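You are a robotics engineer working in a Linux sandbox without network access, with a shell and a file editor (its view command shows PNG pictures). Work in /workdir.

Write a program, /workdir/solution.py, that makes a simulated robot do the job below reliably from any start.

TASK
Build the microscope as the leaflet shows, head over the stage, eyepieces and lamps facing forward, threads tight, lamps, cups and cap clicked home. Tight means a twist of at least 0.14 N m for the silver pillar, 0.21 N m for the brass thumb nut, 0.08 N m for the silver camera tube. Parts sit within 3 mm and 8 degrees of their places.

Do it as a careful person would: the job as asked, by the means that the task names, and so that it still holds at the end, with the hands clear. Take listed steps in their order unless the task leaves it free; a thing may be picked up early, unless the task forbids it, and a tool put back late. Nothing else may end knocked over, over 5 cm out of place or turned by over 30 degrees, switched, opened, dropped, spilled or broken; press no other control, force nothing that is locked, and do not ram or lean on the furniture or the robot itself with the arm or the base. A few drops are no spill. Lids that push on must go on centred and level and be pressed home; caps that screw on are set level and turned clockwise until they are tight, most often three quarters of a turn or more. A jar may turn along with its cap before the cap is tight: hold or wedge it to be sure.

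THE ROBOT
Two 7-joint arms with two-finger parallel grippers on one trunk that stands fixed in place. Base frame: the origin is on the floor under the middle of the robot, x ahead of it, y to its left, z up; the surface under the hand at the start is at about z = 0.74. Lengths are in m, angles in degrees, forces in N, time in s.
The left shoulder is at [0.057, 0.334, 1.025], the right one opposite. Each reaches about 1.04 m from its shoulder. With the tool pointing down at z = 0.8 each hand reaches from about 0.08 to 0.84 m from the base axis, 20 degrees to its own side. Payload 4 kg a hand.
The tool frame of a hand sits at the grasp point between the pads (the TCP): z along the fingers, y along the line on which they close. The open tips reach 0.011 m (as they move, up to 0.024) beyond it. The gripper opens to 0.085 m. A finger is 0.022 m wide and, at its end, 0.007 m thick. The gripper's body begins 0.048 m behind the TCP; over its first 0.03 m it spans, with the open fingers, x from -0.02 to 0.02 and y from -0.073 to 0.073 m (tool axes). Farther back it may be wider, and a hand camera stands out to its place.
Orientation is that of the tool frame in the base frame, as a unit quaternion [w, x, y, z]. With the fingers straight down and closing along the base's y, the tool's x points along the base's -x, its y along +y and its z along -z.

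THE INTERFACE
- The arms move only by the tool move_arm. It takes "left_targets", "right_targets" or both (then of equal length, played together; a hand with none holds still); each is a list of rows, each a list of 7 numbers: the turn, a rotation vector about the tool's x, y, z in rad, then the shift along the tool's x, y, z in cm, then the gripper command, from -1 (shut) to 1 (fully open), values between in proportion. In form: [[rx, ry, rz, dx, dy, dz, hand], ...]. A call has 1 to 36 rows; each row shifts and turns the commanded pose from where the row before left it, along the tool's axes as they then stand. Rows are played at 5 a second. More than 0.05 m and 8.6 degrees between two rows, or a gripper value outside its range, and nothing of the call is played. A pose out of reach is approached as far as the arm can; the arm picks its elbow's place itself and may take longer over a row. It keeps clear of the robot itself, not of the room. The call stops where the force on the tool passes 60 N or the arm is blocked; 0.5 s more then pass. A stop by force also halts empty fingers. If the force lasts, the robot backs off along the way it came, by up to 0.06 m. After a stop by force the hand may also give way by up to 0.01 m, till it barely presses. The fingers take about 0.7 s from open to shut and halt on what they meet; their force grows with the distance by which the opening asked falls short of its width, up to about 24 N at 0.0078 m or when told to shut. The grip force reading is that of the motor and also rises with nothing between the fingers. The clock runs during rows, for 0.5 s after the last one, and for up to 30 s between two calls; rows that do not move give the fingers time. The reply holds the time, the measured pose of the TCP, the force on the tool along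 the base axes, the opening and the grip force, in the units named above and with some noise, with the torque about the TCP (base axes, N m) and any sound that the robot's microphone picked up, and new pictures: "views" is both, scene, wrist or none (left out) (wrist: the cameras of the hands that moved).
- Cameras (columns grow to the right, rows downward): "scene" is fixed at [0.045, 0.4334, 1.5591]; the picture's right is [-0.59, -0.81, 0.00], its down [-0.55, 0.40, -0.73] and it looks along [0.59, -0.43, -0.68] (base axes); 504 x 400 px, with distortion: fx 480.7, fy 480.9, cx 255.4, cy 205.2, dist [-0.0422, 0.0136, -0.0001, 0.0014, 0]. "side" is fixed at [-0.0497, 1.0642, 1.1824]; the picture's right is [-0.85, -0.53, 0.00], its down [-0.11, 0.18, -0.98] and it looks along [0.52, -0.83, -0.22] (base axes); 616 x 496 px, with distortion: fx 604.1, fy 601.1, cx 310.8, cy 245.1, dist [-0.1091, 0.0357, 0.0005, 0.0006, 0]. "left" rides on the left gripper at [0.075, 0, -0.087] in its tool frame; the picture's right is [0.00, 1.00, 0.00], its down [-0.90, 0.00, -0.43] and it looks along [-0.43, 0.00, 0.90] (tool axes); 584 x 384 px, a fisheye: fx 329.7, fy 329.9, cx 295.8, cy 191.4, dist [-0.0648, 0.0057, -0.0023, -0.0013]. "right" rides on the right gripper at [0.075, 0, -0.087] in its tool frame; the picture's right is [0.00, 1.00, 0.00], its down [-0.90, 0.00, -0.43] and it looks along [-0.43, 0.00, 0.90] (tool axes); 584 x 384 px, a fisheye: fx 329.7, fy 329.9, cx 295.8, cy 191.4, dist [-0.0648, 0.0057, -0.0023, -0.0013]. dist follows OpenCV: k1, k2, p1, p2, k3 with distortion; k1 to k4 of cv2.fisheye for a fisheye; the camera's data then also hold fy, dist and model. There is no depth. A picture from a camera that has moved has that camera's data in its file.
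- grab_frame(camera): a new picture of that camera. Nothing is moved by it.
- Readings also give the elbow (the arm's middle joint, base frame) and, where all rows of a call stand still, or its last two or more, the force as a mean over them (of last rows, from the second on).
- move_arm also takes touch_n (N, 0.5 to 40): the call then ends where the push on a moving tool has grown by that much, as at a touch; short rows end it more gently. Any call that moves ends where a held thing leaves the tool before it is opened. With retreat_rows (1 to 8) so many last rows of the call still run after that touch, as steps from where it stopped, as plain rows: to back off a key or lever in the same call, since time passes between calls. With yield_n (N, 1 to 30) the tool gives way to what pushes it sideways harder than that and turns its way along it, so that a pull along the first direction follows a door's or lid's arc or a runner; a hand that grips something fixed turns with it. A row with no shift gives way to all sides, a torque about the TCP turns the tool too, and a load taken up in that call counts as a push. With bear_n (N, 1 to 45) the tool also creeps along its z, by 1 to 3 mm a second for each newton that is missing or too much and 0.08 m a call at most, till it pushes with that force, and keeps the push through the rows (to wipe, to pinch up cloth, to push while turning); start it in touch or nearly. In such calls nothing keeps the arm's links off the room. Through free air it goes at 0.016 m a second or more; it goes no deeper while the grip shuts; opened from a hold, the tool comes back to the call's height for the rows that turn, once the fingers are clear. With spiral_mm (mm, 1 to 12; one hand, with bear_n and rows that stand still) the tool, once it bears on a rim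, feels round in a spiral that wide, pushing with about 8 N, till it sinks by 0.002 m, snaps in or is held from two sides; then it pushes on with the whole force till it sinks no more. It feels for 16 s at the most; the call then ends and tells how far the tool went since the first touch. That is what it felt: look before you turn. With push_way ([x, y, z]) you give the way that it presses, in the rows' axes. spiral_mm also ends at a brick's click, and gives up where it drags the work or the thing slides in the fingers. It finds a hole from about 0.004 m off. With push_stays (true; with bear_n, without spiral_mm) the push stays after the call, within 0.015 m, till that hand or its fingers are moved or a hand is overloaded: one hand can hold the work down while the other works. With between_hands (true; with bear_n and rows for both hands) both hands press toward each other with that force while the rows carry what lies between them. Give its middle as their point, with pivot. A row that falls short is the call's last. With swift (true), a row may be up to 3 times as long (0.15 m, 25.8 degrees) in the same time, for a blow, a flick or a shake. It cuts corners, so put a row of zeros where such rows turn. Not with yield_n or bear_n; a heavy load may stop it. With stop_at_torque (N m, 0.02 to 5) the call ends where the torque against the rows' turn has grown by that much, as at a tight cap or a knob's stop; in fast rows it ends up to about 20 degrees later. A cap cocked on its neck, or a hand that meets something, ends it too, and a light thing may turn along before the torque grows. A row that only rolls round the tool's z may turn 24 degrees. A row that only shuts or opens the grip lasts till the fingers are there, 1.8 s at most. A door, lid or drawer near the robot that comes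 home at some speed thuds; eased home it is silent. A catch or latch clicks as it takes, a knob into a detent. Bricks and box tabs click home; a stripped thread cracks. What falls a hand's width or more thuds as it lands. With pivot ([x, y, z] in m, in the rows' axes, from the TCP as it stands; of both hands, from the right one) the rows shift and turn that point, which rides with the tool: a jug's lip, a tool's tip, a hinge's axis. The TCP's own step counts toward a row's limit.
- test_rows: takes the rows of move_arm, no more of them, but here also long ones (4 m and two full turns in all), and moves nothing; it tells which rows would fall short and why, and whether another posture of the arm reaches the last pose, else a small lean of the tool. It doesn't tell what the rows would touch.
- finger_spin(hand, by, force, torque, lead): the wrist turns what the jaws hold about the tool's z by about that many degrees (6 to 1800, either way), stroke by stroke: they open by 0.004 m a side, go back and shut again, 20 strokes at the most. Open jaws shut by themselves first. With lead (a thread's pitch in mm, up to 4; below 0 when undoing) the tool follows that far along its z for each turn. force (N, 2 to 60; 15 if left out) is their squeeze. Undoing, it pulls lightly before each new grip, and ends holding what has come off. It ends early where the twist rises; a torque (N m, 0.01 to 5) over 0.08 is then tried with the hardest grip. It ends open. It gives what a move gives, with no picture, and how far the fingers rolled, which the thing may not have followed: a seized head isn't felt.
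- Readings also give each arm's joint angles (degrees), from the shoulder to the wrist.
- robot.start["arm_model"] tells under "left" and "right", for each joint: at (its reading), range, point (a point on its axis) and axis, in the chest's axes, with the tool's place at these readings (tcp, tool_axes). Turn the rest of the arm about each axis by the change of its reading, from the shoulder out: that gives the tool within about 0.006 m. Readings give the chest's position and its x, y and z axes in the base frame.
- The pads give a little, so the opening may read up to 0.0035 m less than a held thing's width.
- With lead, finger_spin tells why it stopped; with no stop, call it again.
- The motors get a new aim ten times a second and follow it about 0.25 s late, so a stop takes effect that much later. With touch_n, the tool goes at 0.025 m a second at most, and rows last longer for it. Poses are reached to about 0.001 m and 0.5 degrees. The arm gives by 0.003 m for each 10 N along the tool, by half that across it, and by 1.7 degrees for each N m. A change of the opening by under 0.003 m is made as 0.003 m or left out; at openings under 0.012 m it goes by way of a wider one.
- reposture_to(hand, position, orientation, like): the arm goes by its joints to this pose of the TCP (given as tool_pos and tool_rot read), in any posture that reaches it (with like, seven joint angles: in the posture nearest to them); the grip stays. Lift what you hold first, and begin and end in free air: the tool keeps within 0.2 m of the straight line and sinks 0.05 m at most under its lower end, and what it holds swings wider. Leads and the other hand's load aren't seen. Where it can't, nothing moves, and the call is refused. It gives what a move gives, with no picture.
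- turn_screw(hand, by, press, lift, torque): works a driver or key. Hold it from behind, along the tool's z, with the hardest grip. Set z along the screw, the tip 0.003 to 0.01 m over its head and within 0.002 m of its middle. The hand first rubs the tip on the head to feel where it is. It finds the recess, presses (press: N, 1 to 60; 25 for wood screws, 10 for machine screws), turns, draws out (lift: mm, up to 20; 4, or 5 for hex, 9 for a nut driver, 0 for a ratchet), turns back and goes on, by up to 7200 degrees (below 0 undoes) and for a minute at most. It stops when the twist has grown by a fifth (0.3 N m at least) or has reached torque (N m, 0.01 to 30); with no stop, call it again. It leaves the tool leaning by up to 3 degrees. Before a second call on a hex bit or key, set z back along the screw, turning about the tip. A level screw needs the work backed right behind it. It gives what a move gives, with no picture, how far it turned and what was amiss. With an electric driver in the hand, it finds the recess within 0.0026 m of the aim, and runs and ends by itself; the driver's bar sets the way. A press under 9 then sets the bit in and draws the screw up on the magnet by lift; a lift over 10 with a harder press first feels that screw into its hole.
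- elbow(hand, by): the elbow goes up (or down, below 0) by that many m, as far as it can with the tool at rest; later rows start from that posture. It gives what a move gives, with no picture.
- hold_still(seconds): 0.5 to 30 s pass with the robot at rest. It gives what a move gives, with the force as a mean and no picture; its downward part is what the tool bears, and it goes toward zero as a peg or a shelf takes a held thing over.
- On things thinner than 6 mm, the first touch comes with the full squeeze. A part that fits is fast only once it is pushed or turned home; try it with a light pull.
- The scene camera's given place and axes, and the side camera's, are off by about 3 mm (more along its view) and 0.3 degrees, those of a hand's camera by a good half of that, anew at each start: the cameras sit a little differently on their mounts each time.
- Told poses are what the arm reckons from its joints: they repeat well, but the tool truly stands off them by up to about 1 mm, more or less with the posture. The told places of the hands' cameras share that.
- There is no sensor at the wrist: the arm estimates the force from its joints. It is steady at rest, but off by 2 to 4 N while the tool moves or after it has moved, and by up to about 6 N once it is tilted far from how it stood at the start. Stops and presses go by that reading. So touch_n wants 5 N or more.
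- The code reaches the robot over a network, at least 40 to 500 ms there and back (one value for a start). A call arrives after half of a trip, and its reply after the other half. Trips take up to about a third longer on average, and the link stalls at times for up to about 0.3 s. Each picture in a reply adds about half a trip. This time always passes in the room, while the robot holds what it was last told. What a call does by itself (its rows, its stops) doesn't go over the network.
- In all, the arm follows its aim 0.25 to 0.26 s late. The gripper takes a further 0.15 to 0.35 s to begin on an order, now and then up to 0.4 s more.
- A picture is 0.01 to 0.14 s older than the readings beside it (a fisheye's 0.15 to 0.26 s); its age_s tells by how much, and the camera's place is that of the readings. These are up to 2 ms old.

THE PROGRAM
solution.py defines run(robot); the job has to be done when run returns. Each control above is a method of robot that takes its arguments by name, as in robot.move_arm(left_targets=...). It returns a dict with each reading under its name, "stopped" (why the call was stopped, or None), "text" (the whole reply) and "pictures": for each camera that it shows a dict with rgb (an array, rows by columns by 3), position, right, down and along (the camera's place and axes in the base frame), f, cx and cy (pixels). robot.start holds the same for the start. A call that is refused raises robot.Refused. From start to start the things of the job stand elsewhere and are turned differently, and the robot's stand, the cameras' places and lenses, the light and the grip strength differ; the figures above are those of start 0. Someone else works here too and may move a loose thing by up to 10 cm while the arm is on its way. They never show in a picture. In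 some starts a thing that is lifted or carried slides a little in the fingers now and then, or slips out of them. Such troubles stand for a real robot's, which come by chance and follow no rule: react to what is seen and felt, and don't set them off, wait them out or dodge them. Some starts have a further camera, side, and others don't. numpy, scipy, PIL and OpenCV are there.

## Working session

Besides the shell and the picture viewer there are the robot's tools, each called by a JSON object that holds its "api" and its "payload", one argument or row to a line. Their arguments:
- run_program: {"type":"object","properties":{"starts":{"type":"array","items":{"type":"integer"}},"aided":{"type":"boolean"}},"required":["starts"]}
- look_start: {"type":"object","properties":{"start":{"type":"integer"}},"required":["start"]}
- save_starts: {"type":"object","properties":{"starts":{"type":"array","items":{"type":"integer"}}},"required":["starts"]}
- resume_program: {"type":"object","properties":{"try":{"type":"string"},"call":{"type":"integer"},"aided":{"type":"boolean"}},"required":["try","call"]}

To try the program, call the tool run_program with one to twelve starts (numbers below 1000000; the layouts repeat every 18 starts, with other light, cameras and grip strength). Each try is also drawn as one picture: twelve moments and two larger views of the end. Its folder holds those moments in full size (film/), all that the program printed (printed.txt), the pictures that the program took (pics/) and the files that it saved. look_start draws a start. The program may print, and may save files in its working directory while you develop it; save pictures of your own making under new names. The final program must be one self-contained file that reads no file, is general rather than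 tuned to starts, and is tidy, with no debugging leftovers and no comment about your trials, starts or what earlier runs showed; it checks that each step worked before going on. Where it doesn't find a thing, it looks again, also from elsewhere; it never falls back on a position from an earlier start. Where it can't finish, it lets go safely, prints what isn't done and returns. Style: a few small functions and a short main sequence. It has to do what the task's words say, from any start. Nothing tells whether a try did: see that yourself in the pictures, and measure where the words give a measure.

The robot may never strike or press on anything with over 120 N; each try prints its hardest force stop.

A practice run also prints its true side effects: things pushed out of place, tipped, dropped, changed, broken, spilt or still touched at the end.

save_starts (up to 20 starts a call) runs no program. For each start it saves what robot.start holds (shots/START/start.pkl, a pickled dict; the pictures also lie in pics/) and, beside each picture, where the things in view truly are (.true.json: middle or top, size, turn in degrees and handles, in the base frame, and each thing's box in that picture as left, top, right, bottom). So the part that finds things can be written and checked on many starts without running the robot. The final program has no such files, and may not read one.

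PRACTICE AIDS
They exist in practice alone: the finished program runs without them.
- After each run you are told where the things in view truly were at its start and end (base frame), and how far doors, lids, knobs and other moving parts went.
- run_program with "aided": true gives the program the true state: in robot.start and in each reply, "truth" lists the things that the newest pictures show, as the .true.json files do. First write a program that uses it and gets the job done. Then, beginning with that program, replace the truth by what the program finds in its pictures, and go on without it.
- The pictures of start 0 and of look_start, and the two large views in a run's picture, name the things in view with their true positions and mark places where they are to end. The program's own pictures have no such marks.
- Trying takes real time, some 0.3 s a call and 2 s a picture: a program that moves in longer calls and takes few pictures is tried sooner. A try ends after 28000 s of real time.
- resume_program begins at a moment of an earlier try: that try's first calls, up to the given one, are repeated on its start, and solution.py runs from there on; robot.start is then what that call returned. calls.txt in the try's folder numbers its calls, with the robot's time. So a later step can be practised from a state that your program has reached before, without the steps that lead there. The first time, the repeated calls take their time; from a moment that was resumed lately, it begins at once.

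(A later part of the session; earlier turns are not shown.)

```bash
cd /workdir && sed -n 1,330p src/g_job.py
```

```text
# ---------------------------------------------------------------- handling a part

HOVER = 32  # mm; from here a part is lowered by touch, since it may have slid down in the fingers


def ease(arm, T, force=7.0, length=0.002):
    """Goes slowly toward a pose until something is touched; returns how far from it the hand ends."""
    arm.play(steps(arm.T, T, length), touch_n=force)
    return gap(arm.T, T)


def reach_for(bench, part, planner):
    """Brings an open hand before a part and makes sure that the part is there; returns the plan for it."""
    confirmed = []
    for _ in range(5):
        plan = planner()
        if plan is None:
            return None
        arm, pictures = plan.arm, []
        part.put(plan.start, part.parent)
        arm.opening = plan.grip.opening
        dbg(f"  plan {part.kind} {arm.side} cost {plan.cost:.1f} tilt {angle(-plan.grip.T[:3, 2], UP):.0f} z {(plan.start @ plan.grip.T)[:3, 2].round(2)} x {(plan.start @ plan.grip.T)[:3, 0].round(2)}")  # DBG
        for back in (2 * BACK, BACK):
            stop = arm.within_reach(part.T @ plan.grip.T @ pose(z=-back))
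            if back > BACK and np.isinf(rate(arm, bench.obstacles(arm), stop[None, None], OPEN)[0]):
                continue
            travel(bench, arm, stop)
            pictures.append(bench.look(arm))
            missing = sight(bench, pictures, part)
            if missing and missing not in confirmed:
                confirmed += [missing] * find_again(bench, missing)
                break
            if gap(part.T, plan.start) > 0.012:
                break
        else:
            return plan
    raise Trouble(f"the {part.kind} does not stay where it is seen")


def close_in(plan, part):
    """Brings the open fingers round a part; until that has proved right, its place is in doubt."""
    arm, tool, part.in_doubt = plan.arm, part.T @ plan.grip.T, True
    part.misses.append(part.T)
    arm.go(tool @ pose(z=-BACK), 0.01)
    if ease(arm, tool, length=0.004) > 0.0025:
        raise Trouble(f"the {arm.side} hand met something on its way to the {part.kind}")
    arm.go(tool, exact=True)


def grasp(bench, part, planner):
    """Closes a hand on a part; returns the plan for it, or None if there is none."""
    plan = reach_for(bench, part, planner)
    if plan is not None:
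        close_in(plan, part)
        plan.arm.set_opening(0.0)
        dbg(f"   grasp w {plan.arm.width / MM:.1f} of {plan.grip.width / MM:.1f} F {plan.arm.force}")  # DBG
        if not -0.008 < plan.arm.width - plan.grip.width < 0.003:
            raise Trouble(f"the fingers did not close on the {part.kind} as they should")
        plan.arm.held_width, part.in_doubt, part.misses = plan.arm.width, False, []
    return plan


def must(plan, what):
    if plan is None:
        raise Trouble(f"no hand can {what}")
    return plan


def release(arm):
    """Opens the fingers and draws the hand back."""
    arm.steadies, arm.held_width = False, 0.0
    arm.set_opening(min(arm.width + 0.016, OPEN) if arm.opening == 0 else arm.opening)
    arm.play(arm.within_reach(steps(arm.T, arm.T @ pose(z=-BACK), 0.012)))


def lift(plan, part, by=0.025 * UP):
    arm = plan.arm
    part.put(arm.T @ inv(plan.grip.T), arm)
    part.likely = [part.T]
    dbg_drop(arm, part)  # DBG
    arm.go(shifted(arm.T, by), 0.005)


def set_down(bench, part, T):
    arm = part.parent
    travel(bench, arm, arm.within_reach(shifted(T, HOVER * MM * UP) @ inv(part.place)))
    part.likely.append(T)
    if ease(arm, shifted(T, 0.016 * UP) @ inv(part.place), length=0.004) < 0.002:
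        ease(arm, shifted(T, -0.003 * UP) @ inv(part.place), 5.0)
    part.put(T, None)
    release(arm)
    if sight(bench, [bench.look(arm)], part):
        find_again(bench, part)


def free_spots(bench, part, rest, keep_clear):
    """Roomy places on both sides for a part that rests in a given way; if it lies, its top points to the robot."""
    scene = bench.scene(bench.riding(part))[1:] + list(keep_clear)
    scene += [solid for T in part.bad_spots for solid in placed(SHAPES[part.kind], T)]
    turns = [0] if part.kind in ROUND else yaw_of(bench.one("base").T) + np.arange(0, 360, 45)
    if abs(rest[2, 2]) < 0.9:
        turns = np.array([180, 140, 220]) - np.degrees(np.arctan2(rest[1, 2], rest[0, 2]))
    grid = np.array(list(itertools.product(np.arange(0.36, 0.7, 0.04), np.arange(-0.38, 0.4, 0.04), turns)))
    spots, outline = flat_poses(grid) @ rest, part_patches(part.kind).reshape(-1, 3)[::3]
    room = clearance(scene, np.array([apply(T, outline) for T in spots]), enough=0.07)
    order = np.argsort(norm(abs(grid[:, :2]) - [0.48, 0.2]) - 4 * room)
    sides = [spots[order][(room[order] > 0.015) & (grid[order, 1] * side > 0)][:4 + 3 * len(turns)] for side in BOTH]
    return [T for pair in itertools.zip_longest(*sides) for T in pair if T is not None]


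def plan_aside(bench, part, sequel, keep_clear):
    """The best way to a free spot, upright if that can be done, counting the cost of what follows from there."""
    grips, plans = grips_for(part), []
    for low, high in ((0.9, 2), (-0.7, 0.9), (-2, -0.7)):
        spots = [alike(part.kind, T) for rest in resting_poses(part.kind) if low < rest[2, 2] <= high
                 for T in free_spots(bench, part, rest, keep_clear)]
        while spots and len(plans) < 8 and (plan := plan_grip(bench, part, grips, np.concatenate(spots), 0.025 * UP)):
            later = sequel(plan.goal)
            plan.cost += later
            plans.append(plan)
            spots = [poses for poses in spots if later > 2.5 and abs(poses - plan.goal).max((1, 2)).min() > 0.07]
        if plans:
            return min(plans)
    return None


def set_aside(bench, part, sequel=lambda T: 0, keep_clear=()):
    """Moves a part to a free spot, and stands it up as far as one grip allows; tells whether a hand could."""
    dbg("set aside", part.kind)  # DBG
    plan = grasp(bench, part, lambda: plan_aside(bench, part, sequel, keep_clear))
    if plan is not None:
        lift(plan, part)
        dbg("   to", (plan.goal[:3, 3] / MM).round(), f"tilt {angle(plan.goal[:3, 2], UP):.0f}")  # DBG
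        part.bad_spots.append(plan.goal)
        set_down(bench, part, plan.goal)
        part.bad_spots.pop()
    return plan is not None


def make_room(bench, part):
    """Sets aside the nearest of the loose things that may keep the hands from a part."""
    def distance(other):
        return clearance(part.scene(), apply(other.T, part_patches(other.kind)), enough=0.06).min()

    near = [other for other in bench.loose() if other is not part and distance(other) < 0.05]
    if not any(set_aside(bench, other) for other in sorted(near, key=distance)):
        raise Trouble(f"no hand can take the {part.kind} where it is")


# ---------------------------------------------------------------- the steps of the leaflet

@dataclass
class Seat:
    """Where a part belongs on its bearer, and how it gets there; lengths in mm."""
    part: Part
    bearer: Part
    place: np.ndarray
    depth: float  # over this length it slides in or on
    above: float = 0.0  # it is let go this high: to drop the rest, or to stand on the start of its thread
    drops: bool = False
    clicks: bool = False
    lead: float = 0.0
    twist: float = 0.0  # N m, with a margin over what counts as tight
    steady: bool = False  # the left hand holds the head meanwhile
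    turn: float = 0.0  # it goes on turned by so many degrees
    screwed: float = 0.0

    @property
    def rim(self):
        """So far short the part stays if it misses the way in."""
        return self.depth - self.above

    def pose(self, height=0.0, turn=0.0):
        return self.bearer.T @ self.place @ at(z=height, yaw=turn)

    def offset(self):
        """The part's pose as seen from its seat."""
        return inv(self.pose()) @ self.part.T

    def short(self):
        """How many mm the part is short of where it is to be let go."""
        return self.offset()[2, 3] / MM - self.above

    def tool(self, height):
        """The pose of the hand that holds the part so many mm over its seat."""
        return self.pose(height, self.turn) @ inv(self.part.place)


def leaflet(bench):
    """The leaflet's steps, in their order."""
    one, base, head = bench.one, bench.one("base"), bench.one("head")
    return [
        Seat(one("plate"), base, at(40, 0, 22), 2),
        *[Seat(clip, base, at(-8, 20 * s, 22), 13) for clip, s in zip(bench.all("clip"), BOTH)],
        Seat(one("pillar"), base, at(-75, 0, 30), 13, above=6, lead=1.5, twist=0.3),
        *[Seat(lamp, base, at(0, 66 * s, 22), 10, clicks=True) for lamp, s in zip(bench.all("lamp"), BOTH)],
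        Seat(one("sleeve"), base, at(-75, 0, 30), 178),
        Seat(one("ring"), base, at(-75, 0, 125), 83, above=18, drops=True),
        Seat(one("focus arm"), base, at(-75, 0, 129), 79, turn=20),  # the nut will drag it clockwise
        Seat(one("washer"), base, at(-75, 0, 179), 29, above=4.5, drops=True),
        Seat(one("nut"), base, at(-75, 0, 181.5), 27, above=7.5, lead=1.25, twist=0.33),
        Seat(one("cap"), base, at(-75, 0, 199), 9, clicks=True),
        Seat(head, one("focus arm"), at(115, 0, -28), 50),
        Seat(one("tube"), head, at(-11, 0, 118), 9, above=3.8, lead=1.0, twist=0.2, steady=True),
        Seat(one("camera"), head, at(-11, 0, 146.5), 20, steady=True),
        *[Seat(eyepiece, head, mouth @ at(z=-20), 20, steady=True)
          for eyepiece, mouth in zip(bench.all("eyepiece"), EYE_TUBES)],
        *[Seat(cup, head, mouth @ at(z=24), 6, clicks=True, steady=True)
          for cup, mouth in zip(bench.all("cup"), EYE_TUBES)],
    ]


def plan_step(bench, seat):
    """The best way to bring a step's part to its seat, if there is any; a fallen clip or lamp may go in askew."""
    part, T = seat.part, seat.pose(seat.above, seat.turn)
    grips, lead_in = grips_for(part), (seat.rim + 14) * MM * T[:3, 2]
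    plan = plan_grip(bench, part, grips, alike(part.kind, T), lead_in)
    if plan is None and part.kind in ("clip", "lamp") and part.tilt() > 30:
        turns = np.sign(seat.place[1, 3]) * np.arange(-30, 121 if part.kind == "clip" else 330, 30)
        plan = plan_grip(bench, part, grips, np.array([seat.pose(0, turn) for turn in turns]), lead_in)
    return plan


def imagined(bench, steps):
    """Copies of the bench and of steps on it, to try things out in thought."""
    return copy.deepcopy((bench, steps), {id(bench.robot): bench.robot})


def step_cost(bench, seat):
    """A function that tells what a step would cost with its part at a given pose, and the hands as they are now."""
    def cost(T):
        seat.part.put(T, None)
        plan = plan_step(bench, seat)
        return plan.cost if plan else 100

    bench, seat = imagined(bench, seat)
    return cost


def plan_hold(bench):
    return plan_grip(bench, bench.one("head"), HEAD_HOLDS, arms=bench.arms[1:])


def workable(bench, B):
    """Whether the hands reach the top of the microscope if its base stands at B."""
    right, over_pillar = bench.arms[0], B @ at(-75, 0, 275) @ DOWN
    x, y, _ = over_pillar[:3, 3] - right.shoulder
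    leaning = pose(*over_pillar[:3, 3], 180 + np.degrees(np.arctan2(y, x)), 14) @ DOWN
    by_right = np.array([leaning, B @ at(29, 0, 328) @ DOWN, *[B @ at(100, 32 * s, 300) @ DOWN for s in BOTH]])
    return (right.span(by_right) < SPAN).all() and min(arm.span(over_pillar) for arm in bench.arms) < SPAN


def draw_near(bench, slack=0.0):
    """Slides the base along itself toward the robot until the hands reach the top of the microscope."""
    base = bench.one("base")
    for _ in range(3):
        way = -np.sign(base.T[0, 0]) * base.T[:3, 0]
        far = next((d for d in np.arange(0, 0.25, 0.005) if workable(bench, shifted(base.T, d * way))), 0)
        if far <= slack:
            return
        dbg(f"draw near {far:.3f} from", base.T[:2, 3].round(3), f"{yaw_of(base.T):.1f}")  # DBG
        pull = (far + 0.012) * way
        track = [solid for share in (0, 0.5, 1) for solid in placed(SHAPES["base"][:1], shifted(base.T, share * pull))]
        for part in bench.loose():
            if clearance(track[1:], apply(part.T, part_patches(part.kind))).min() < 0.012:
                set_aside(bench, part, keep_clear=track)
        plan = grasp(bench, base, lambda: plan_grip(bench, base, GRIPS["base"], shifted(base.T, pull)[None]))
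        arm = must(plan, "move the base").arm
        goal = shifted(arm.T, pull)
        arm.play([*steps(arm.T, goal, 0.005), goal])
        arm.play([arm.T @ inv(goal) @ arm.T])
        base.put(arm.T @ inv(plan.grip.T), None)
        release(arm)
        level = pose(*base.T[:2, 3], TABLE, yaw_of(base.T))
        best_of(bench, [bench.look(arm)], base, [level @ at(-75, yaw=turn) @ at(75) for turn in range(-6, 7, 3)])


def lay_out(bench, seats):
    """Thinks the job through, and moves the parts that no hand could take at their turn while there is room."""
    future, seats_then = imagined(bench, seats)
    left = future.arms[1]
    for seat, then in zip(seats, seats_then):
        hold = plan_hold(future) if then.steady and not left.steadies else None
        if hold:
            left.T, left.steadies = then.bearer.T @ hold.grip.T, True
            left.q = left.follow(left.rest_joints, glide(left.rest, left.T[None], np.linspace(0.1, 1, 12)))[0][0, -1]
        under_left_arm = then.steady and seat.part.T[1, 3] > bench.one("base").T[1, 3] + 0.1
        if seat.part in bench.loose() and (under_left_arm or plan_step(future, then) is None):
            set_aside(bench, seat.part, step_cost(future, then))
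        then.part.put(then.pose(), then.bearer)


def take(bench, seat):
    """Picks up a step's part by a grip that also suits its seat; tells whether there was such a grip."""
    part = seat.part
    plan = grasp(bench, part, lambda: plan_step(bench, seat))
    if plan is not None:
        seat.turn = yaw_of(inv(seat.pose()) @ plan.goal)
        off_the_seat = (seat.pose(seat.depth + 14) - part.T)[:3, 3]
        lift(plan, part, off_the_seat if part.parent is seat.bearer else 0.025 * UP)
    return plan is not None


def feel_down(seat):
    """Lowers a held part toward its seat until it meets something; tells whether it is then well past the rim."""
    arm, axis = seat.part.parent, seat.pose()[:3, 2]
    ease(arm, shifted(arm.T, -axis * (seat.short() + 3 * (not seat.drops)) * MM), 6.0)
    dbg(f"   short {seat.short():.1f}", dbg_off(seat.pose(seat.above, seat.turn), seat.part.T))  # DBG
    return seat.short() < np.clip(seat.rim - 5, 3.5 if seat.clicks else 2, 12)


def spiral_in(seat):
    """Finds a deep seat by feeling round on its rim; tells whether that worked."""
    arm, axis = seat.part.parent, seat.pose()[:3, 2]
    for width in (4, 6):
        arm.play([arm.T] * 5, bear_n=8, spiral_mm=width, push_way=[float(v) for v in -axis @ arm.T[:3, :3]])
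        if feel_down(seat):
            return True
    return False


def hop_in(seat):
    """Finds a shallow seat without a sideways push: of many spots, it is where the part goes deepest."""
    def hop(spot):
        height = seat.short() + seat.depth + 2
        arm.play([shifted(arm.T, axis * (seat.rim + 2) * MM)] * 2 + [shifted(seat.tool(height), spot @ across)] * 2)
        return feel_down(seat)
```

```bash
cd /workdir && sed -n 331,600p src/g_job.py
```

```text
    arm, axis = seat.part.parent, seat.pose()[:3, 2]
    across = np.array([np.cross(arm.T[:3, 1], axis), arm.T[:3, 1]]) * MM
    spots = np.array([(1.3 * (i + j % 2 / 2), 1.13 * j) for i in range(-9, 10) for j in range(-3, 4)])
    swing = 0.035 * gap(arm.T, seat.part.T) / MM  # a long part is off mostly by a swing between the fingers
    far = norm(spots / [np.hypot(1, swing), 1])
    spots, shorts = spots[np.argsort(far)[:(far < 3.2).sum()]], [seat.short()]
    for spot in spots[1:]:
        if hop(spot):
            return True
        shorts.append(seat.short())
        if min(shorts) < sorted(shorts)[-2] - seat.rim / 2:
            if min(shorts) < shorts[-1]:
                hop(spots[np.argmin(shorts)])
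            if seat.short() < min(shorts) + seat.rim / 4:
                return True
    return False


def press_home(seat, heard):
    """Pushes a held part on, a little at a time, until it clicks; then takes the load off."""
    arm, axis, start = seat.part.parent, seat.pose()[:3, 2], seat.short()
    for _ in range(12):
        if arm.clicks == heard and arm.force @ axis < 34 and seat.short() > start - 7:
            arm.play([shifted(arm.T, -0.00125 * k * axis) for k in (1, 2)])
            dbg(f"   press F {arm.force @ axis:.0f}", dbg_off(seat.pose(0, seat.turn), seat.part.T))  # DBG
    arm.play([shifted(arm.T, 0.0003 * max(arm.force @ axis, 0) * axis)])
    return arm.clicks > heard


def check(bench, pictures, part, heights=(0,)):
    """Makes sure from pictures that a part sits on its seat, and notes how it is turned there."""
    home, turns = part.place, [0] if part.kind in ROUND else range(-24, 25, 6)
    sight(bench, pictures, part)
    candidates = [part.parent.T @ home @ at(z=height, yaw=turn) for height in heights for turn in turns]
    agreement = best_of(bench, pictures, part, candidates, freedom((0.3, 0.3, 0.3), (0, 0, 3)))
    off = inv(home) @ part.place
    if off[2, 3] > 0.003:
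        part.built_in = False
        raise Trouble(f"the {part.kind} is stuck")
    part.place = home @ at(yaw=yaw_of(off))
    if agreement < PLAIN[part.kind] and not find_again(bench, part):
        raise Trouble(f"the {part.kind} is not on its seat")


def put_on(bench, seat):
    """Brings a held part over its seat, lets it down there and lets go."""
    part, arm, base = seat.part, seat.part.parent, seat.bearer.root()
    travel(bench, arm, arm.within_reach(seat.tool(seat.depth + HOVER)))
    if sight(bench, [bench.look(arm)], seat.bearer) is base:
        base.in_doubt = True
        raise Trouble("the base is not where it was")
    home, heard = seat.pose(seat.above * (not seat.drops), seat.turn), arm.clicks
    part.likely.append(home)
    if ease(arm, seat.tool(seat.depth + 14), length=0.004) < 0.002:
        arm.go(seat.tool(seat.depth + 13), exact=True)
    inside = feel_down(seat) or (hop_in if seat.rim < 15 else spiral_in)(seat)
    if not inside or seat.clicks and not press_home(seat, heard):
        arm.go(shifted(arm.T, home[:3, 2] * (seat.rim + 14) * MM), 0.005)
        raise Trouble(f"the {part.kind} does not go home")
    height = (inv(home) @ part.T)[2, 3] / MM * (not seat.clicks)
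    part.put(home, seat.bearer)
    part.built_in = True
    release(arm)
    check(bench, [bench.look(arm)], part, [0, height] if height > 4.5 and not seat.drops else [0])
    dbg("  seated", dbg_off(seat.pose(), part.T))  # DBG


def steady(bench):
    """Has the left hand take hold of the head, bring it exactly over the stage, and keep it there."""
    head, arm = bench.one("head"), bench.arms[1]
    if not arm.steadies:
        must(grasp(bench, head, lambda: plan_hold(bench)), "hold the head")
        arm.steadies, ideal = True, bench.one("base").T @ OVER_THE_STAGE
        dbg("   steady", dbg_off(head.T, ideal))  # DBG
        arm.go(ideal @ inv(head.T) @ arm.T, 0.002)
        head.put(ideal, head.parent)


def let_go_of_head(bench):
    if bench.arms[1].steadies:
        release(bench.arms[1])


def tighten(bench, seat):
    """Screws a part down from above until a second try turns it no further."""
    part, whole_thread = seat.part, 360 * seat.above / seat.lead
    upright = [grip for grip in GRIPS[part.kind] if grip.T[2, 2] < -0.999]
    plan = must(reach_for(bench, part, lambda: plan_grip(bench, part, upright)), f"turn the {part.kind}")
    arm = plan.arm
    close_in(plan, part)
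    for _ in range(int(whole_thread / 720) + 5):
        reply = arm.call("finger_spin", hand=arm.side, by=720, force=30, torque=seat.twist, lead=seat.lead)
        dbg("   spin", reply["fingers rolled"], (reply["stopped"] or "")[:30], f"z {arm.T[2, 3] / MM:.1f}")  # DBG
        seat.screwed += reply["fingers rolled"]
        if reply["fingers rolled"] < 12 and "torque asked" in reply["text"] and seat.screwed > 0.4 * whole_thread:
            break
    else:
        part.built_in, seat.screwed = False, 0.0
    arm.opening, part.in_doubt, part.misses = arm.width, False, []
    if not part.built_in:
        if part.kind == "tube" and part.trail:  # its two ends look alike, but only one has a thread
            part.put(part.T @ at(z=48, pitch=180), None)
        raise Trouble(f"the {part.kind} does not screw down tight")
    part.put(seat.pose(), seat.bearer)
    release(arm)
    check(bench, [bench.look(arm)], part)


def swivel(bench, seat, turn):
    """Turns a part on its seat until it points so many degrees from forward."""
    part = seat.part
    grips = RING_HOLDS if part.kind == "focus arm" else GRIPS[part.kind]
    plan = grasp(bench, part, lambda: plan_grip(bench, part, grips, seat.pose(0, turn)[None]))
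    arm = must(plan, f"turn the {part.kind}").arm
    now = yaw_of(seat.offset())
    arm.play([seat.pose(0, way) @ plan.grip.T for way in np.linspace(now, turn, 2 + int(abs(turn - now)))[1:]])
    part.put(seat.pose(0, turn), seat.bearer)
    arm.go(part.T @ plan.grip.T, 0.002, exact=True)
    release(arm)
    check(bench, [bench.look(arm)], part)
    dbg("  aligned", part.kind, dbg_off(seat.pose(), part.T))  # DBG


def align(bench, seat, play=4.0):
    """Turns a clip or a lamp in its socket until it faces forward."""
    for _ in range(8):
        now = yaw_of(seat.offset())
        if abs(now) < play:
            return
        swivel(bench, seat, now - np.clip(now, -45, 45))
    raise Trouble(f"the {seat.part.kind} does not face forward")


def centre_ring(bench, seat):
    """Swings the clamped focus arm over the stage: only clockwise, since the other way loosens the nut."""
    check(bench, close_look(bench, apply(seat.part.T, [0.08, 0, 0.02]), bench.arms), seat.part)
    for _ in range(4):
        if yaw_of(seat.offset()) < -1.2:
            swivel(bench, seat, 12)
            break
        if yaw_of(seat.offset()) < 0.7:
            return
        swivel(bench, seat, 0)
    raise Trouble("the focus arm is not clamped over the stage")


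def build_in(bench, seats, seat):
    """One step of the leaflet, from wherever an earlier attempt has left it."""
    part = seat.part
    dbg("STEP", part.kind, dbg_times())  # DBG
    if not bench.one("pillar").built_in:
        draw_near(bench, 0.005)
    if part.parent is None and gap(part.T, seat.pose(seat.above)) < 0.003 + seat.above * MM:
        part.put(seat.pose(seat.above * (not seat.drops), yaw_of(seat.offset())), seat.bearer)
        part.built_in = not seat.clicks
    for _ in range(6):
        if seat.steady:
            steady(bench)
        if part.built_in:
            break
        if take(bench, seat):
            put_on(bench, seat)
        else:
            sequel = step_cost(bench, seat)
            let_go_of_head(bench)
            if not set_aside(bench, part, sequel):
                make_room(bench, part)
    if not part.built_in:
        raise Trouble(f"no hand can bring the {part.kind} to its place")
    if seat.lead:
        tighten(bench, seat)
    if part.kind in ("clip", "lamp"):
        align(bench, seat)
    if part.kind == "nut":
        centre_ring(bench, next(seat for seat in seats if seat.part.kind == "focus arm"))


def inspect(bench, seats):
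    """Looks the microscope over from several sides, and puts right what has been turned or pushed out of line."""
    base, head = bench.one("base"), bench.one("head")
    for _ in range(3):
        let_go_of_head(bench)
        pictures = look_around(bench, apply(base.T, [0.02, 0, 0.11]))
        for _ in range(2):
            sight(bench, pictures, head)
        off = inv(base.T @ OVER_THE_STAGE) @ head.T
        dbg("head", dbg_off(np.eye(4), off), len(pictures), dbg_times())  # DBG
        if norm(off[:2, 3]) < 0.002 and abs(yaw_of(off)) < 4:
            break
        steady(bench)
    else:
        raise Trouble("the head does not stay over the stage")
    for seat in seats:
        if seat.part.kind == "lamp":
            check(bench, pictures, seat.part)
            align(bench, seat, 6.5)


# ---------------------------------------------------------------- the job

ATTEMPTS = 8


def empty_hands(bench):
    """Puts what a hand still holds back where it came from, lets go of all else, and takes the hands away."""
    for arm in bench.arms:
        arm.call("hold_still", seconds=1)
        held = next((part for part in bench.parts if part.parent is arm), None)
        if held and not arm.has_lost_hold():
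            set_down(bench, held, held.likely[0])
        elif gap(arm.T, arm.rest) > 0.01:
            if held:
                first, last = (np.r_[(T @ held.place)[:2, 3], TABLE] for T in (arm.last_hold, arm.T))
                held.trail = list(np.linspace(first, last, 2 + int(norm(last - first) / 0.25))[1:])
                held.put(pose(*first), None)
                held.in_doubt = True
            release(arm)
        travel(bench, arm, arm.rest)


def insist(bench, action, *arguments):
    """Tries an action several times; after a mishap it empties the hands and looks for what may have moved."""
    for arm in bench.arms:
        arm.dead_ends = []
    for attempt in range(ATTEMPTS):
        try:
            if attempt:
                empty_hands(bench)
                for part in bench.parts:
                    if part.in_doubt:
                        find_again(bench, part)
            return action(bench, *arguments)
        except Trouble as trouble:
            dbg("TROUBLE", trouble)  # DBG
            if attempt == ATTEMPTS - 1:
                raise


def withdraw(bench):
    for arm in bench.arms:
        travel(bench, arm, arm.rest)


def run(robot):
    bench, to_do = Bench(robot), ["finding the parts"]
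    try:
        insist(bench, survey)
        seats = leaflet(bench)
        to_do = [f"fitting the {seat.part.kind}" for seat in seats] + ["the last check"]
        insist(bench, draw_near)
        dbg("SURVEYED", dbg_times())  # DBG
        insist(bench, lay_out, seats)
        for seat in seats:
            if dbg_step(bench, seats, seat): continue  # DBG
            insist(bench, build_in, seats, seat)
            to_do.pop(0)
        insist(bench, inspect, seats)
        dbg("DONE", dbg_times())  # DBG
        print("The microscope is built.")
    except Trouble as trouble:
        print(f"Stopped, because {trouble}. Not done: {', '.join(to_do)}.")
        with contextlib.suppress(Trouble):
            empty_hands(bench)
    except Exception:  # DBG
        dbg(traceback.format_exc()); print(traceback.format_exc()[-100:])  # DBG
    with contextlib.suppress(Trouble):
        insist(bench, withdraw)
    dbg_save(bench)  # DBG
```

```bash
cd /workdir && sed -i 's/^DROPS, SKEWS = .*/DROPS, SKEWS = 0, 0/' src/0_dbg.py && ./build.sh && cat par.sh && cat t40.py && cat t45.py && time ./par.sh fake.py "0 1 2 3 5 6 25:101" "7 8 10 12 14 16 26:105" 2>&1 | tail -60
```

```text
2029 solution.py
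#!/bin/bash
export OMP_NUM_THREADS=1 OPENBLAS_NUM_THREADS=1
python3 $1 $2 > v/o1.txt 2>&1 & python3 $1 $3 > v/o2.txt 2>&1; wait; cat v/o1.txt v/o2.txt
from cases import *
ims=[]
def show(kind,R,t):
    out=[]; kept=[]
    for r,T in R:
        if all(gap(T,U)>0.006 or angle(T[:3,2],U[:3,2])>12 for U in kept): kept.append(T); out.append(f"{r:.2f} {err(kind,T,t)} ({DBG['why'][T.tobytes()]})")
    return ' ; '.join(out[:2])
for src in sys.argv[1:]:
    run,st=map(int,src.split(':')[:2]); L,S=slips(run,st)
    for kind,I in S:
        if src.count(':')>1 and kind not in src.split(':')[2].split(','): continue
        b,part,pics,t,origin=setup(run,st,L,kind,I); last=part.T; t0=time.process_time()
        R=Evidence(b,pics[:3],part).ranking([last,origin],last[:2,3]+[[-.17],[.17]]); part.put(R[0][1],None); c=part.middle()
        if t and norm(t['centre']-c)>0.04: c=np.array(t['centre'])
        P=sorted([p for p in pics[3:] if p.shows([c])[0]],key=lambda p:norm(p.eye-c)+angle(c-p.eye,p.T[:3,2])/300)[:3] or pics[:3]
        E=Evidence(b,P,part); R2=E.ranking([T for T in (last,origin) if gap(T,R[0][1])<.02],(c if part.tilt()>30 or t else part.T[:3,3])[:2]+[[-.05],[.05]],[R[0][1]]); T=R2[0][1]
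        print(st,I[0],kind,f'| {R[0][0]:.2f}',err(kind,R[0][1],t),'||',show(kind,R2,t),f'{time.process_time()-t0:.0f}s',flush=True)
        part.put(T,None); c=part.middle(); p=min(P,key=lambda p:-p.shows(apply(T,E.outline)).mean()+norm(p.eye-c))
        im=cv2.resize(overlay(p,[part],b.scene([part]),k=3,crop=(c,max(30,1.1*330*norm(E.outline-E.outline.mean(0)).max()/norm(p.eye-c))),raw=p.raw),(200,200),interpolation=cv2.INTER_AREA); cv2.putText(im,f'{st} {kind} {I[0]}',(3,14),0,.5,(0,255,255)); ims.append(im)
pickle.dump(ims,open(f'v/ims_{sys.argv[1].split(":")[1]}.pkl','wb'))
from dev import *
import dev
for a in sys.argv[1:]:
    run,st=map(int,a.split(':')); L=looks_of(run,st); b,A=bench_of(st,L[0]); b.parts=[]; pictures=[picture_of(b,l) for l in L[:12]]; ag=[]
    dev.dbg=lambda *a: ag.append(a) 
    unexplained = spot(b, spot(b, pictures, "base"), "tray")
    calibrate(b, pictures, (12, 6, 3))
    for kind in KIT + ["leaflet"]: unexplained = spot(b, unexplained, kind)
    old=L[16]['parts']
    print(a,[(p.kind,round(d/MM)) for p in b.parts if (d:=min(gap(p.T,T) for k,T,_,_ in old if k==p.kind))>0.002],'tray',[x[1] for x in ag if 'tray' in x[0]],flush=True)
== 0 clock 1753 calls 576 cpu 49 | : set aside tube | The microscope is built.
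== 1 clock 1770 calls 583 cpu 52 | : set aside nut | : set aside eyepiece | : set aside tube | The microscope is built.
== 2 clock 1739 calls 555 cpu 58 | : set aside tube | The microscope is built.
== 3 clock 1768 calls 571 cpu 33 | : set aside tube | The microscope is built.
== 5 clock 1685 calls 536 cpu 34 | : set aside tube | The microscope is built.
== 6 clock 1823 calls 618 cpu 60 | : set aside head | : set aside tube | The microscope is built.
== 25:101 clock 2111 calls 779 cpu 234 | : set aside tube | tube: way r risk 3.25 legs [4, 23, 17, 2] hand 13/5@12/27 link 23/-20@9/30 strain 0.1 | tube: TROUBLE the right arm finds no free way | tube: way r risk 3.00 legs [1, 15, 12, 1] hand 25/5@8/30 link 21/-15@6/30 strain 0.1 | tube: way r risk 2.51 legs [2, 15, 12, 1] hand 30/14@21/25 link 30/-5@24/19 strain 0.1 | tube: way r risk 3.15 legs [4, 23, 13, 2] hand 13/5@12/27 link 23/-18@9/30 strain 0.1 | tube: way r risk 2.97 legs [1, 15, 12, 1] hand 25/5@8/30 link 27/-12@6/30 strain 0.1 | tube: way r risk 2.30 legs [2, 15, 12, 1] hand 30/14@21/25 link 30/-1@24/21 strain 0.1 | tube: way r risk 3.04 legs [4, 23, 21, 2] hand 13/5@12/27 link 23/-16@9/30 strain 0.1 | tube: way r risk 2.97 legs [1, 15, 12, 1] hand 25/5@8/30 link 30/-9@6/30 strain 0.1 | tube: way r risk 2.14 legs [2, 15, 12, 1] hand 30/14@21/25 link 30/3@24/22 strain 0.1 | tube: way r risk 3.44 legs [4, 23, 21, 2] hand 13/5@12/27 link 23/-24@9/30 strain 0.1 | tube: way r risk 3.27 legs [1, 15, 12, 1] hand 25/5@8/30 link 12/-20@6/30 strain 0.1 | tube: way r risk 2.85 legs [2, 15, 12, 1] hand 30/14@21/25 link 30/-12@24/16 strain 0.1 | tube: way r risk 3.33 legs [4, 23, 17, 2] hand 13/5@12/27 link 23/-22@9/30 strain 0.1 | tube: way r risk 3.12 legs [1, 15, 12, 1] hand 25/5@8/30 link 17/-17@6/30 strain 0.1 | tube: way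 r risk 2.66 legs [2, 15, 12, 1] hand 30/14@21/25 link 30/-8@24/17 strain 0.1 | tube: way r risk 3.24 legs [4, 23, 13, 2] hand 13/5@12/27 link 23/-20@4/30 strain 0.4 | tube: way r risk 2.97 legs [1, 15, 12, 1] hand 25/5@8/30 link 23/-14@6/30 strain 0.1 | tube: way r risk 2.20 legs [3, 3, 15, 2] hand 30/19@18/30 link 30/1@21/25 strain 1.0 | tube: way r risk 2.12 legs [2, 15, 17, 2] hand 6/6@0/27 link 30/14@2/30 strain 2.1 | The microscope is built.
== 7 clock 1747 calls 572 cpu 79 | : set aside head | : set aside tube | The microscope is built.
== 8 clock 1673 calls 527 cpu 29 | : set aside tube | The microscope is built.
== 10 clock 1751 calls 579 cpu 43 | : set aside cup | : set aside tube | The microscope is built.
== 12 clock 1742 calls 566 cpu 51 | : set aside head | : set aside tube | lamp: way r risk 2.58 legs [1, 12, 15, 5] hand 22/9@32/15 link 17/-1@1/22 strain 0.2 | The microscope is built.
== 14 clock 1739 calls 561 cpu 49 | : set aside tube | The microscope is built.
== 16 clock 1737 calls 560 cpu 44 | : set aside cap | : set aside tube | The microscope is built.
== 26:105 clock 1761 calls 581 cpu 95 | : set aside eyepiece | : set aside tube | lamp: STRAIN left 3.1 [ -21.   47.  -27.  121. -102.   21.  165.] | lamp: STRAIN left 3.4 [ -21.   47.  -27.  121. -102.   22.  165.] | lamp: STRAIN left 99.3 [ -19.   50.  -23.  121. -109.   24.  173.] | lamp: STRAIN left 100.0 [ -19.   50.  -23.  121. -109.   24.  174.] | lamp: STRAIN left 100.0 [ -19.   50.  -23.  121. -109.   25.  174.] | lamp: STRAIN left 40.5 [ -20.   49.  -24.  121. -107.   24.  172.] | focus arm: way l risk 2.27 legs [2] hand 15/8@1/10 link 30/30@0/30 strain 0.1 | focus arm: way l risk 2.29 legs [1, 9, 6, 1] hand 10/10@0/30 link 30/30@0/30 strain 0.1 | The microscope is built.
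real	8m45.157s
user	14m58.817s
sys	0m12.843s
```

```bash
cd /workdir && cat fake.py && cat cases.py && cat dev.py
```

```text
# kinematic dry run: fake.py SOURCE...   (SOURCE = layout number with v/found, or run:start)
import dev; from dev import *
G=dev.__dict__
class Robot:
    class Refused(Exception): pass
    def __init__(s,st):
        s.start=geo.start(st%18); s.arms={k:Arm(s,k) for k in('left','right')}; s.cmd={k:a.T for k,a in s.arms.items()}; s.hold={k:0 for k in s.arms}; s.clock=0; s.click=False; s.spun=0; s.calls=0
    def reply(s,text='',**k):
        r=dict(clock=s.clock,text=text,stopped=None,**k); s.calls+=1
        for n,a in s.arms.items():
            x,y,z,w=Rotation.from_matrix(a.T[:3,:3]).as_quat()
            r.update({n+'_tool_rot':[w,x,y,z],n+'_tool_pos':a.T[:3,3],n+'_joint angles':np.degrees(a.q),n+'_gripper_width':a.width,n+'_contact_force':[0,0,0]})
        return r
    def move_arm(s,left_targets=None,right_targets=None,**o):
        n='left' if left_targets else 'right'; a=s.arms[n]; rows=np.array(left_targets or right_targets); P=[]
        assert norm(rows[:,:3]).max()<np.radians(8.6) and norm(rows[:,3:6]).max()<5,rows
        for r in rows: s.cmd[n]=s.cmd[n]@nudge(np.r_[r[3:6]/100,r[:3]]); P.append(s.cmd[n])
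        q,j,strain=(v[0] for v in a.follow(a.q,np.array(P)[None],elbow_up=False)); a.q=q[-1]; a.T=s.cmd[n]; s.clock+=len(rows)/5+.7
        if strain.max()>2.5: G['dbg'](f'   STRAIN {n} {strain.max():.1f}',np.degrees(q[strain.argmax()]).round())
        if (j[:,3,1]<s.bench.wall+0.07).any(): G['dbg'](f'   ELBOW {j[:,3,1].min():.2f} wall {s.bench.wall:.2f}')
        want=(rows[-1,6]+1)/2*OPEN; a.width=max(want,s.hold[n]) if want==0 else want
        if want: s.hold[n]=0
        t='heard: snap' if s.click else ''; s.click=False
        return s.reply(t)
    def elbow(s,hand,by):
        a=s.arms[hand]; a.q=a.follow(a.q,np.array([[a.T]*12]))[0][0,-1]; s.clock+=2; return s.reply()
    def hold_still(s,seconds): return s.reply()
    def finger_spin(s,**k):
        s.spun+=1; s.clock+=60; return s.reply('torque asked',**{'fingers rolled':0 if s.spun%4==0 else 720})
def layout(src):
    if ':' in src:
        run,st=map(int,src.split(':')); L=pickle.load(open(f'runs/{run:03d}_start{st}/looks.pkl','rb')); l=L[16]; P=[Part(k,T) for k,T,_,_ in l['parts']]
        for p,(k,T,par,_) in zip(P,l['parts']):
            if par is not None: p.put(T,P[par])
        return st,P
    st=int(src); P=[Part(k,T) for k,T in pickle.load(open(f'v/found{st}.pkl','rb'))[1]]; one=lambda k:next(p for p in P if p.kind==k)
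    if not 0.82<one('leaflet').T[0,3]<0.86: one('leaflet').put(pose(0.845,one('base').T[1,3],TABLE),None)
    for p in P:
        if p.kind in('plate','ring','washer','clip','lamp'): p.put(p.T,one('tray'))
        if p.kind=='pillar': p.put(p.T,one('foot'))
    return st,P
real={k:G[k] for k in('close_in','press_home','tighten','build_in','travel')}
def dry(src,before=None,verbose=False):
    st,P=layout(src); R=Robot(st); out=[]; t0=time.process_time(); step=['']
    def dbg_(*a):
        s=' '.join(map(str,a)).strip()
        if s.startswith('STEP'): step[0]=s.split(' (')[0][5:]
        if verbose: print(s)
        if s.startswith(('TROUBLE','set aside','STRAIN','ELBOW','Traceback')) or s.startswith('way') and float(s.split()[3])>2.1: out.append(f'{step[0]}: {s[-400:]}')
    def survey_(b):
        b.parts=P; b.wall=min([b.wall]+[p.T[1,3]-0.13 for p in P]); b.one('base').built_in=True; R.bench=b
    def close_in_(plan,part): real['close_in'](plan,part); R.hold[plan.arm.side]=plan.grip.width
    def press_(seat,heard): R.click=True; return real['press_home'](seat,heard)
    def build_(b,seats,seat):
        if before: before(b,seat)
        real['build_in'](b,seats,seat)
    def best_(b,pics,part,c,play=None): return 1.0
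    G.update(dbg=dbg_,survey=survey_,close_in=close_in_,press_home=press_,build_in=build_,sight=lambda *a:None,fit=lambda *a,**k:1.0,DROPS=0,SKEWS=0,best_of=best_,dbg_save=lambda b:None,find_again=lambda b,p:setattr(p,'in_doubt',False) or True,print=lambda *a:out.append(a[0][:150]))
    Bench.look=lambda s,a:None
    G['run'](R); del G['print']
    o=[]
    for s in out:
        if s not in o: o.append(s)
    print(f'== {src} clock {R.clock:.0f} calls {R.calls} cpu {time.process_time()-t0:.0f} |',' | '.join(o),flush=True); return R
if __name__=='__main__':
    for s in sys.argv[1:]: dry(s,verbose=bool(__import__('os').environ.get('V')))
import dev; from dev import *
def slips(run,st):
    lines=open(f'runs/{run:03d}_start{st}/log.txt').read().split('\n'); L=looks_of(run,st); out=[]; kind=None
    for n,l in enumerate(lines):
        m=re.search(r'plan (.*?) (left|right) cost',l)
        if m: kind=m[1]
        if 'TROUBLE a part slipped' in l and kind!='base':
            t=int(l.split()[0]); t1=next((int(x.split()[0]) for x in lines[n+1:] if re.search('grasp w|RESCUE |LOST',x)),1e9)
            I=[i for i,x in enumerate(L) if t<x['clock']<t1+1]
            if len(I)>=3: out.append((kind,I))
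    return L,out
def setup(run,st,L,kind,I):
    b,A=bench_of(st,L[I[0]]); before=L[I[0]-1]
    k=min((j for j,p in enumerate(b.parts) if p.kind==kind),key=lambda j:norm(before['parts'][j][1][:3,3]-before['T'][:3,3])); part=b.parts[k]
    for a in b.arms: a.mount=next(L[i]['mount'] for i in range(I[0],-1,-1) if L[i]['side']==a.side)
    pics=[picture_of(b,L[i]) for i in I]; mid=bounds_mid(kind)
    others=[apply(p.T,mid) for p in b.all(kind) if p is not part]
    tr=[t for i in I for t in L[i]['truth'] or [] if DBG_NAMES.get(t['name'])==kind and all(norm(t['centre']-o)>0.006 for o in others)]
    return b,part,pics,(tr[-1] if tr else None),before['parts'][k][1]
def bounds_mid(kind):
    pts=skin(SHAPES[kind],0.003); return (pts.min(0)+pts.max(0))/2
def err(kind,T,t):
    if t is None: return f'tilt {angle(T[:3,2],UP):.0f} at {(T[:3,3]/MM).round()}'
    return f"d {norm(t['centre']-apply(T,bounds_mid(kind)))/MM:.0f} tilt {angle(T[:3,2],UP):.0f}/{t.get('tilt',0)}"
import re,pickle,time,types,glob,sys,geo
exec(''.join(open(f).read() for f in sorted(glob.glob('/workdir/src/[0a-z]_*.py'))))
def dbg(*a): print(*a)
np.set_printoptions(precision=2,suppress=True,linewidth=220)
NAMES={'microscope base':'base','black stage plate':'plate','stage clip':'clip','blue spacer sleeve':'sleeve','red thrust ring':'ring','focus arm':'focus arm','steel washer':'washer','microscope head':'head','green eyepiece camera':'camera','eyepiece':'eyepiece','spot lamp':'lamp','silver pillar':'pillar','brass thumb nut':'nut'}
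STARTS=[0,1,2,3,5,6,7,8,10,12,14,16]
def truth_parts(truth):
    out=[]
    for t in truth:
        k=NAMES.get(t['name'])
        if k in (None,'plate','clip','washer','lamp'): continue
        T=pose(*t['centre'][:2],TABLE,t['yaw']-90)
        if k=='ring':
            tray=Part('tray',T); out+=[tray]+[Part(n,T@p,tray) for n,p in ON_TRAY]
        elif k=='pillar': foot=Part('foot',T); out+=[foot,Part(k,T@at(z=8),foot)]
        else: out.append(Part(k,T@at({'focus arm':-64.5,'head':-8}.get(k,0))))
    return out
def dataset(st,use_tool=False):
    log=pickle.load(open(f'/workdir/runs/019_start{st}/log.pkl','rb')); R=types.SimpleNamespace(start=geo.start(st))
    arms={s:Arm(R,s) for s in ('left','right')}; pics=[]
    for l in log:
        A=arms[l['side']]; O=arms['left' if l['side']=='right' else 'right']
        A.T,A.q=l['T'],l['q']; O.T,O.q=O.rest,O.rest_joints
        p=Picture(l['pic'],A,placed(hand_shape(OPEN),A.T)+O.body()); p.raw=l['pic']['rgb']
        if use_tool: p.told=A.T@LENS_PLACE
        pics.append(p)
    import json
    truth=json.load(open(f'/workdir/shots/{st}/pics/000_scene.true.json'))['things']
    for l in log:
        for t in l['truth']:
            if not any(t['name']==u['name'] and norm(np.subtract(t['centre'],u['centre']))<0.005 for u in truth): truth.append(t)
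    return arms,pics,truth_parts(truth)
def overlay(p,parts,around=None,k=2,crop=None,raw=None):
    im=np.nan_to_num(p.rgb,nan=0) if raw is None else raw
    im=cv2.resize((255*(im/255.)**0.7).astype(np.uint8)[:,:,::-1],None,fx=k,fy=k,interpolation=cv2.INTER_CUBIC)
    scene=(around or TABLE_TOP)+[s for q in parts for s in q.scene()]
    for q in parts:
        e=Edges(p,q,scene,3); o,m=e.match(np.zeros(len(e.points)),0.8)
        for uv,mm in zip(p.project(e.points),m):
            u,v=np.round((uv+.5)*k-.5).astype(int); cv2.circle(im,(int(u),int(v)),1 if k>2 else 0,(0,255,0) if mm>0.5 else (0,255,255) if mm>0.2 else (0,0,255),-1)
    if crop is not None:
        c,r=crop; u,v=np.round(p.project(np.array([c]))[0]*k).astype(int); r=int(r*k); im=cv2.copyMakeBorder(im,r,r,r,r,0); u=np.clip(u,0,584*k); v=np.clip(v,0,384*k); im=im[v:v+2*r,u:u+2*r]
    return im
def sheet(ims,cols,out='v/a.png'):
    ims=list(ims)
    while len(ims)%cols: ims.append(ims[0]*0)
    cv2.imwrite(out,np.vstack([np.hstack(ims[i:i+cols]) for i in range(0,len(ims),cols)]))
class Fake: Refused=KeyError
def looks_of(run,st):
    d=f'/workdir/runs/{run:03d}_start{st}'; L=pickle.load(open(d+'/looks.pkl','rb'))
    fs=[f for f in sorted(glob.glob(d+'/pics/*.png'),key=lambda f:int(f.split('/')[-1].split('_')[0])) if '/000_' not in f and 'scene' not in f.split('/')[-1]]
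    assert len(fs)==len(L),(len(fs),len(L))
    for l,f in zip(L,fs): l['file']=f
    return L
def bench_of(st,l):
    R=Fake(); R.start=geo.start(st%18); b=Bench(R); arms={a.side:a for a in b.arms}
    A=arms[l['side']]; O=b.other(A); A.T,A.q,A.width,A.mount=l['T'],l['q'],l['width'],l['mount']; O.T,O.q,O.width=l['oT'],l['oq'],l['owidth']
    b.parts=[Part(k,T) for k,T,_,_ in l['parts']]
    for p,(k,T,par,built) in zip(b.parts,l['parts']):
        p.built_in=built
        if par is not None: p.put(T,arms[par] if isinstance(par,str) else b.parts[par])
    for p,(k,T,par,built) in zip(b.parts,l['parts']): p.put(T,p.parent)
    b.wall=min([b.wall]+[p.T[1,3]-0.13 for p in b.parts])
    return b,A
def picture_of(b,l):
    A=[a for a in b.arms if a.side==l['side']][0]; O=b.other(A); keep=(A.T,A.q,A.width,O.T,O.q,O.width)
    A.T,A.q,A.width=l['T'],l['q'],l['width']; O.T,O.q,O.width=l['oT'],l['oq'],l['owidth']
    raw=cv2.imread(l['file'])[:,:,::-1].copy()
    p=Picture(dict(l['shot'],rgb=raw),A,placed(hand_shape(A.width),A.T)+O.body()); p.raw=raw
    A.T,A.q,A.width,O.T,O.q,O.width=keep
    return p
```

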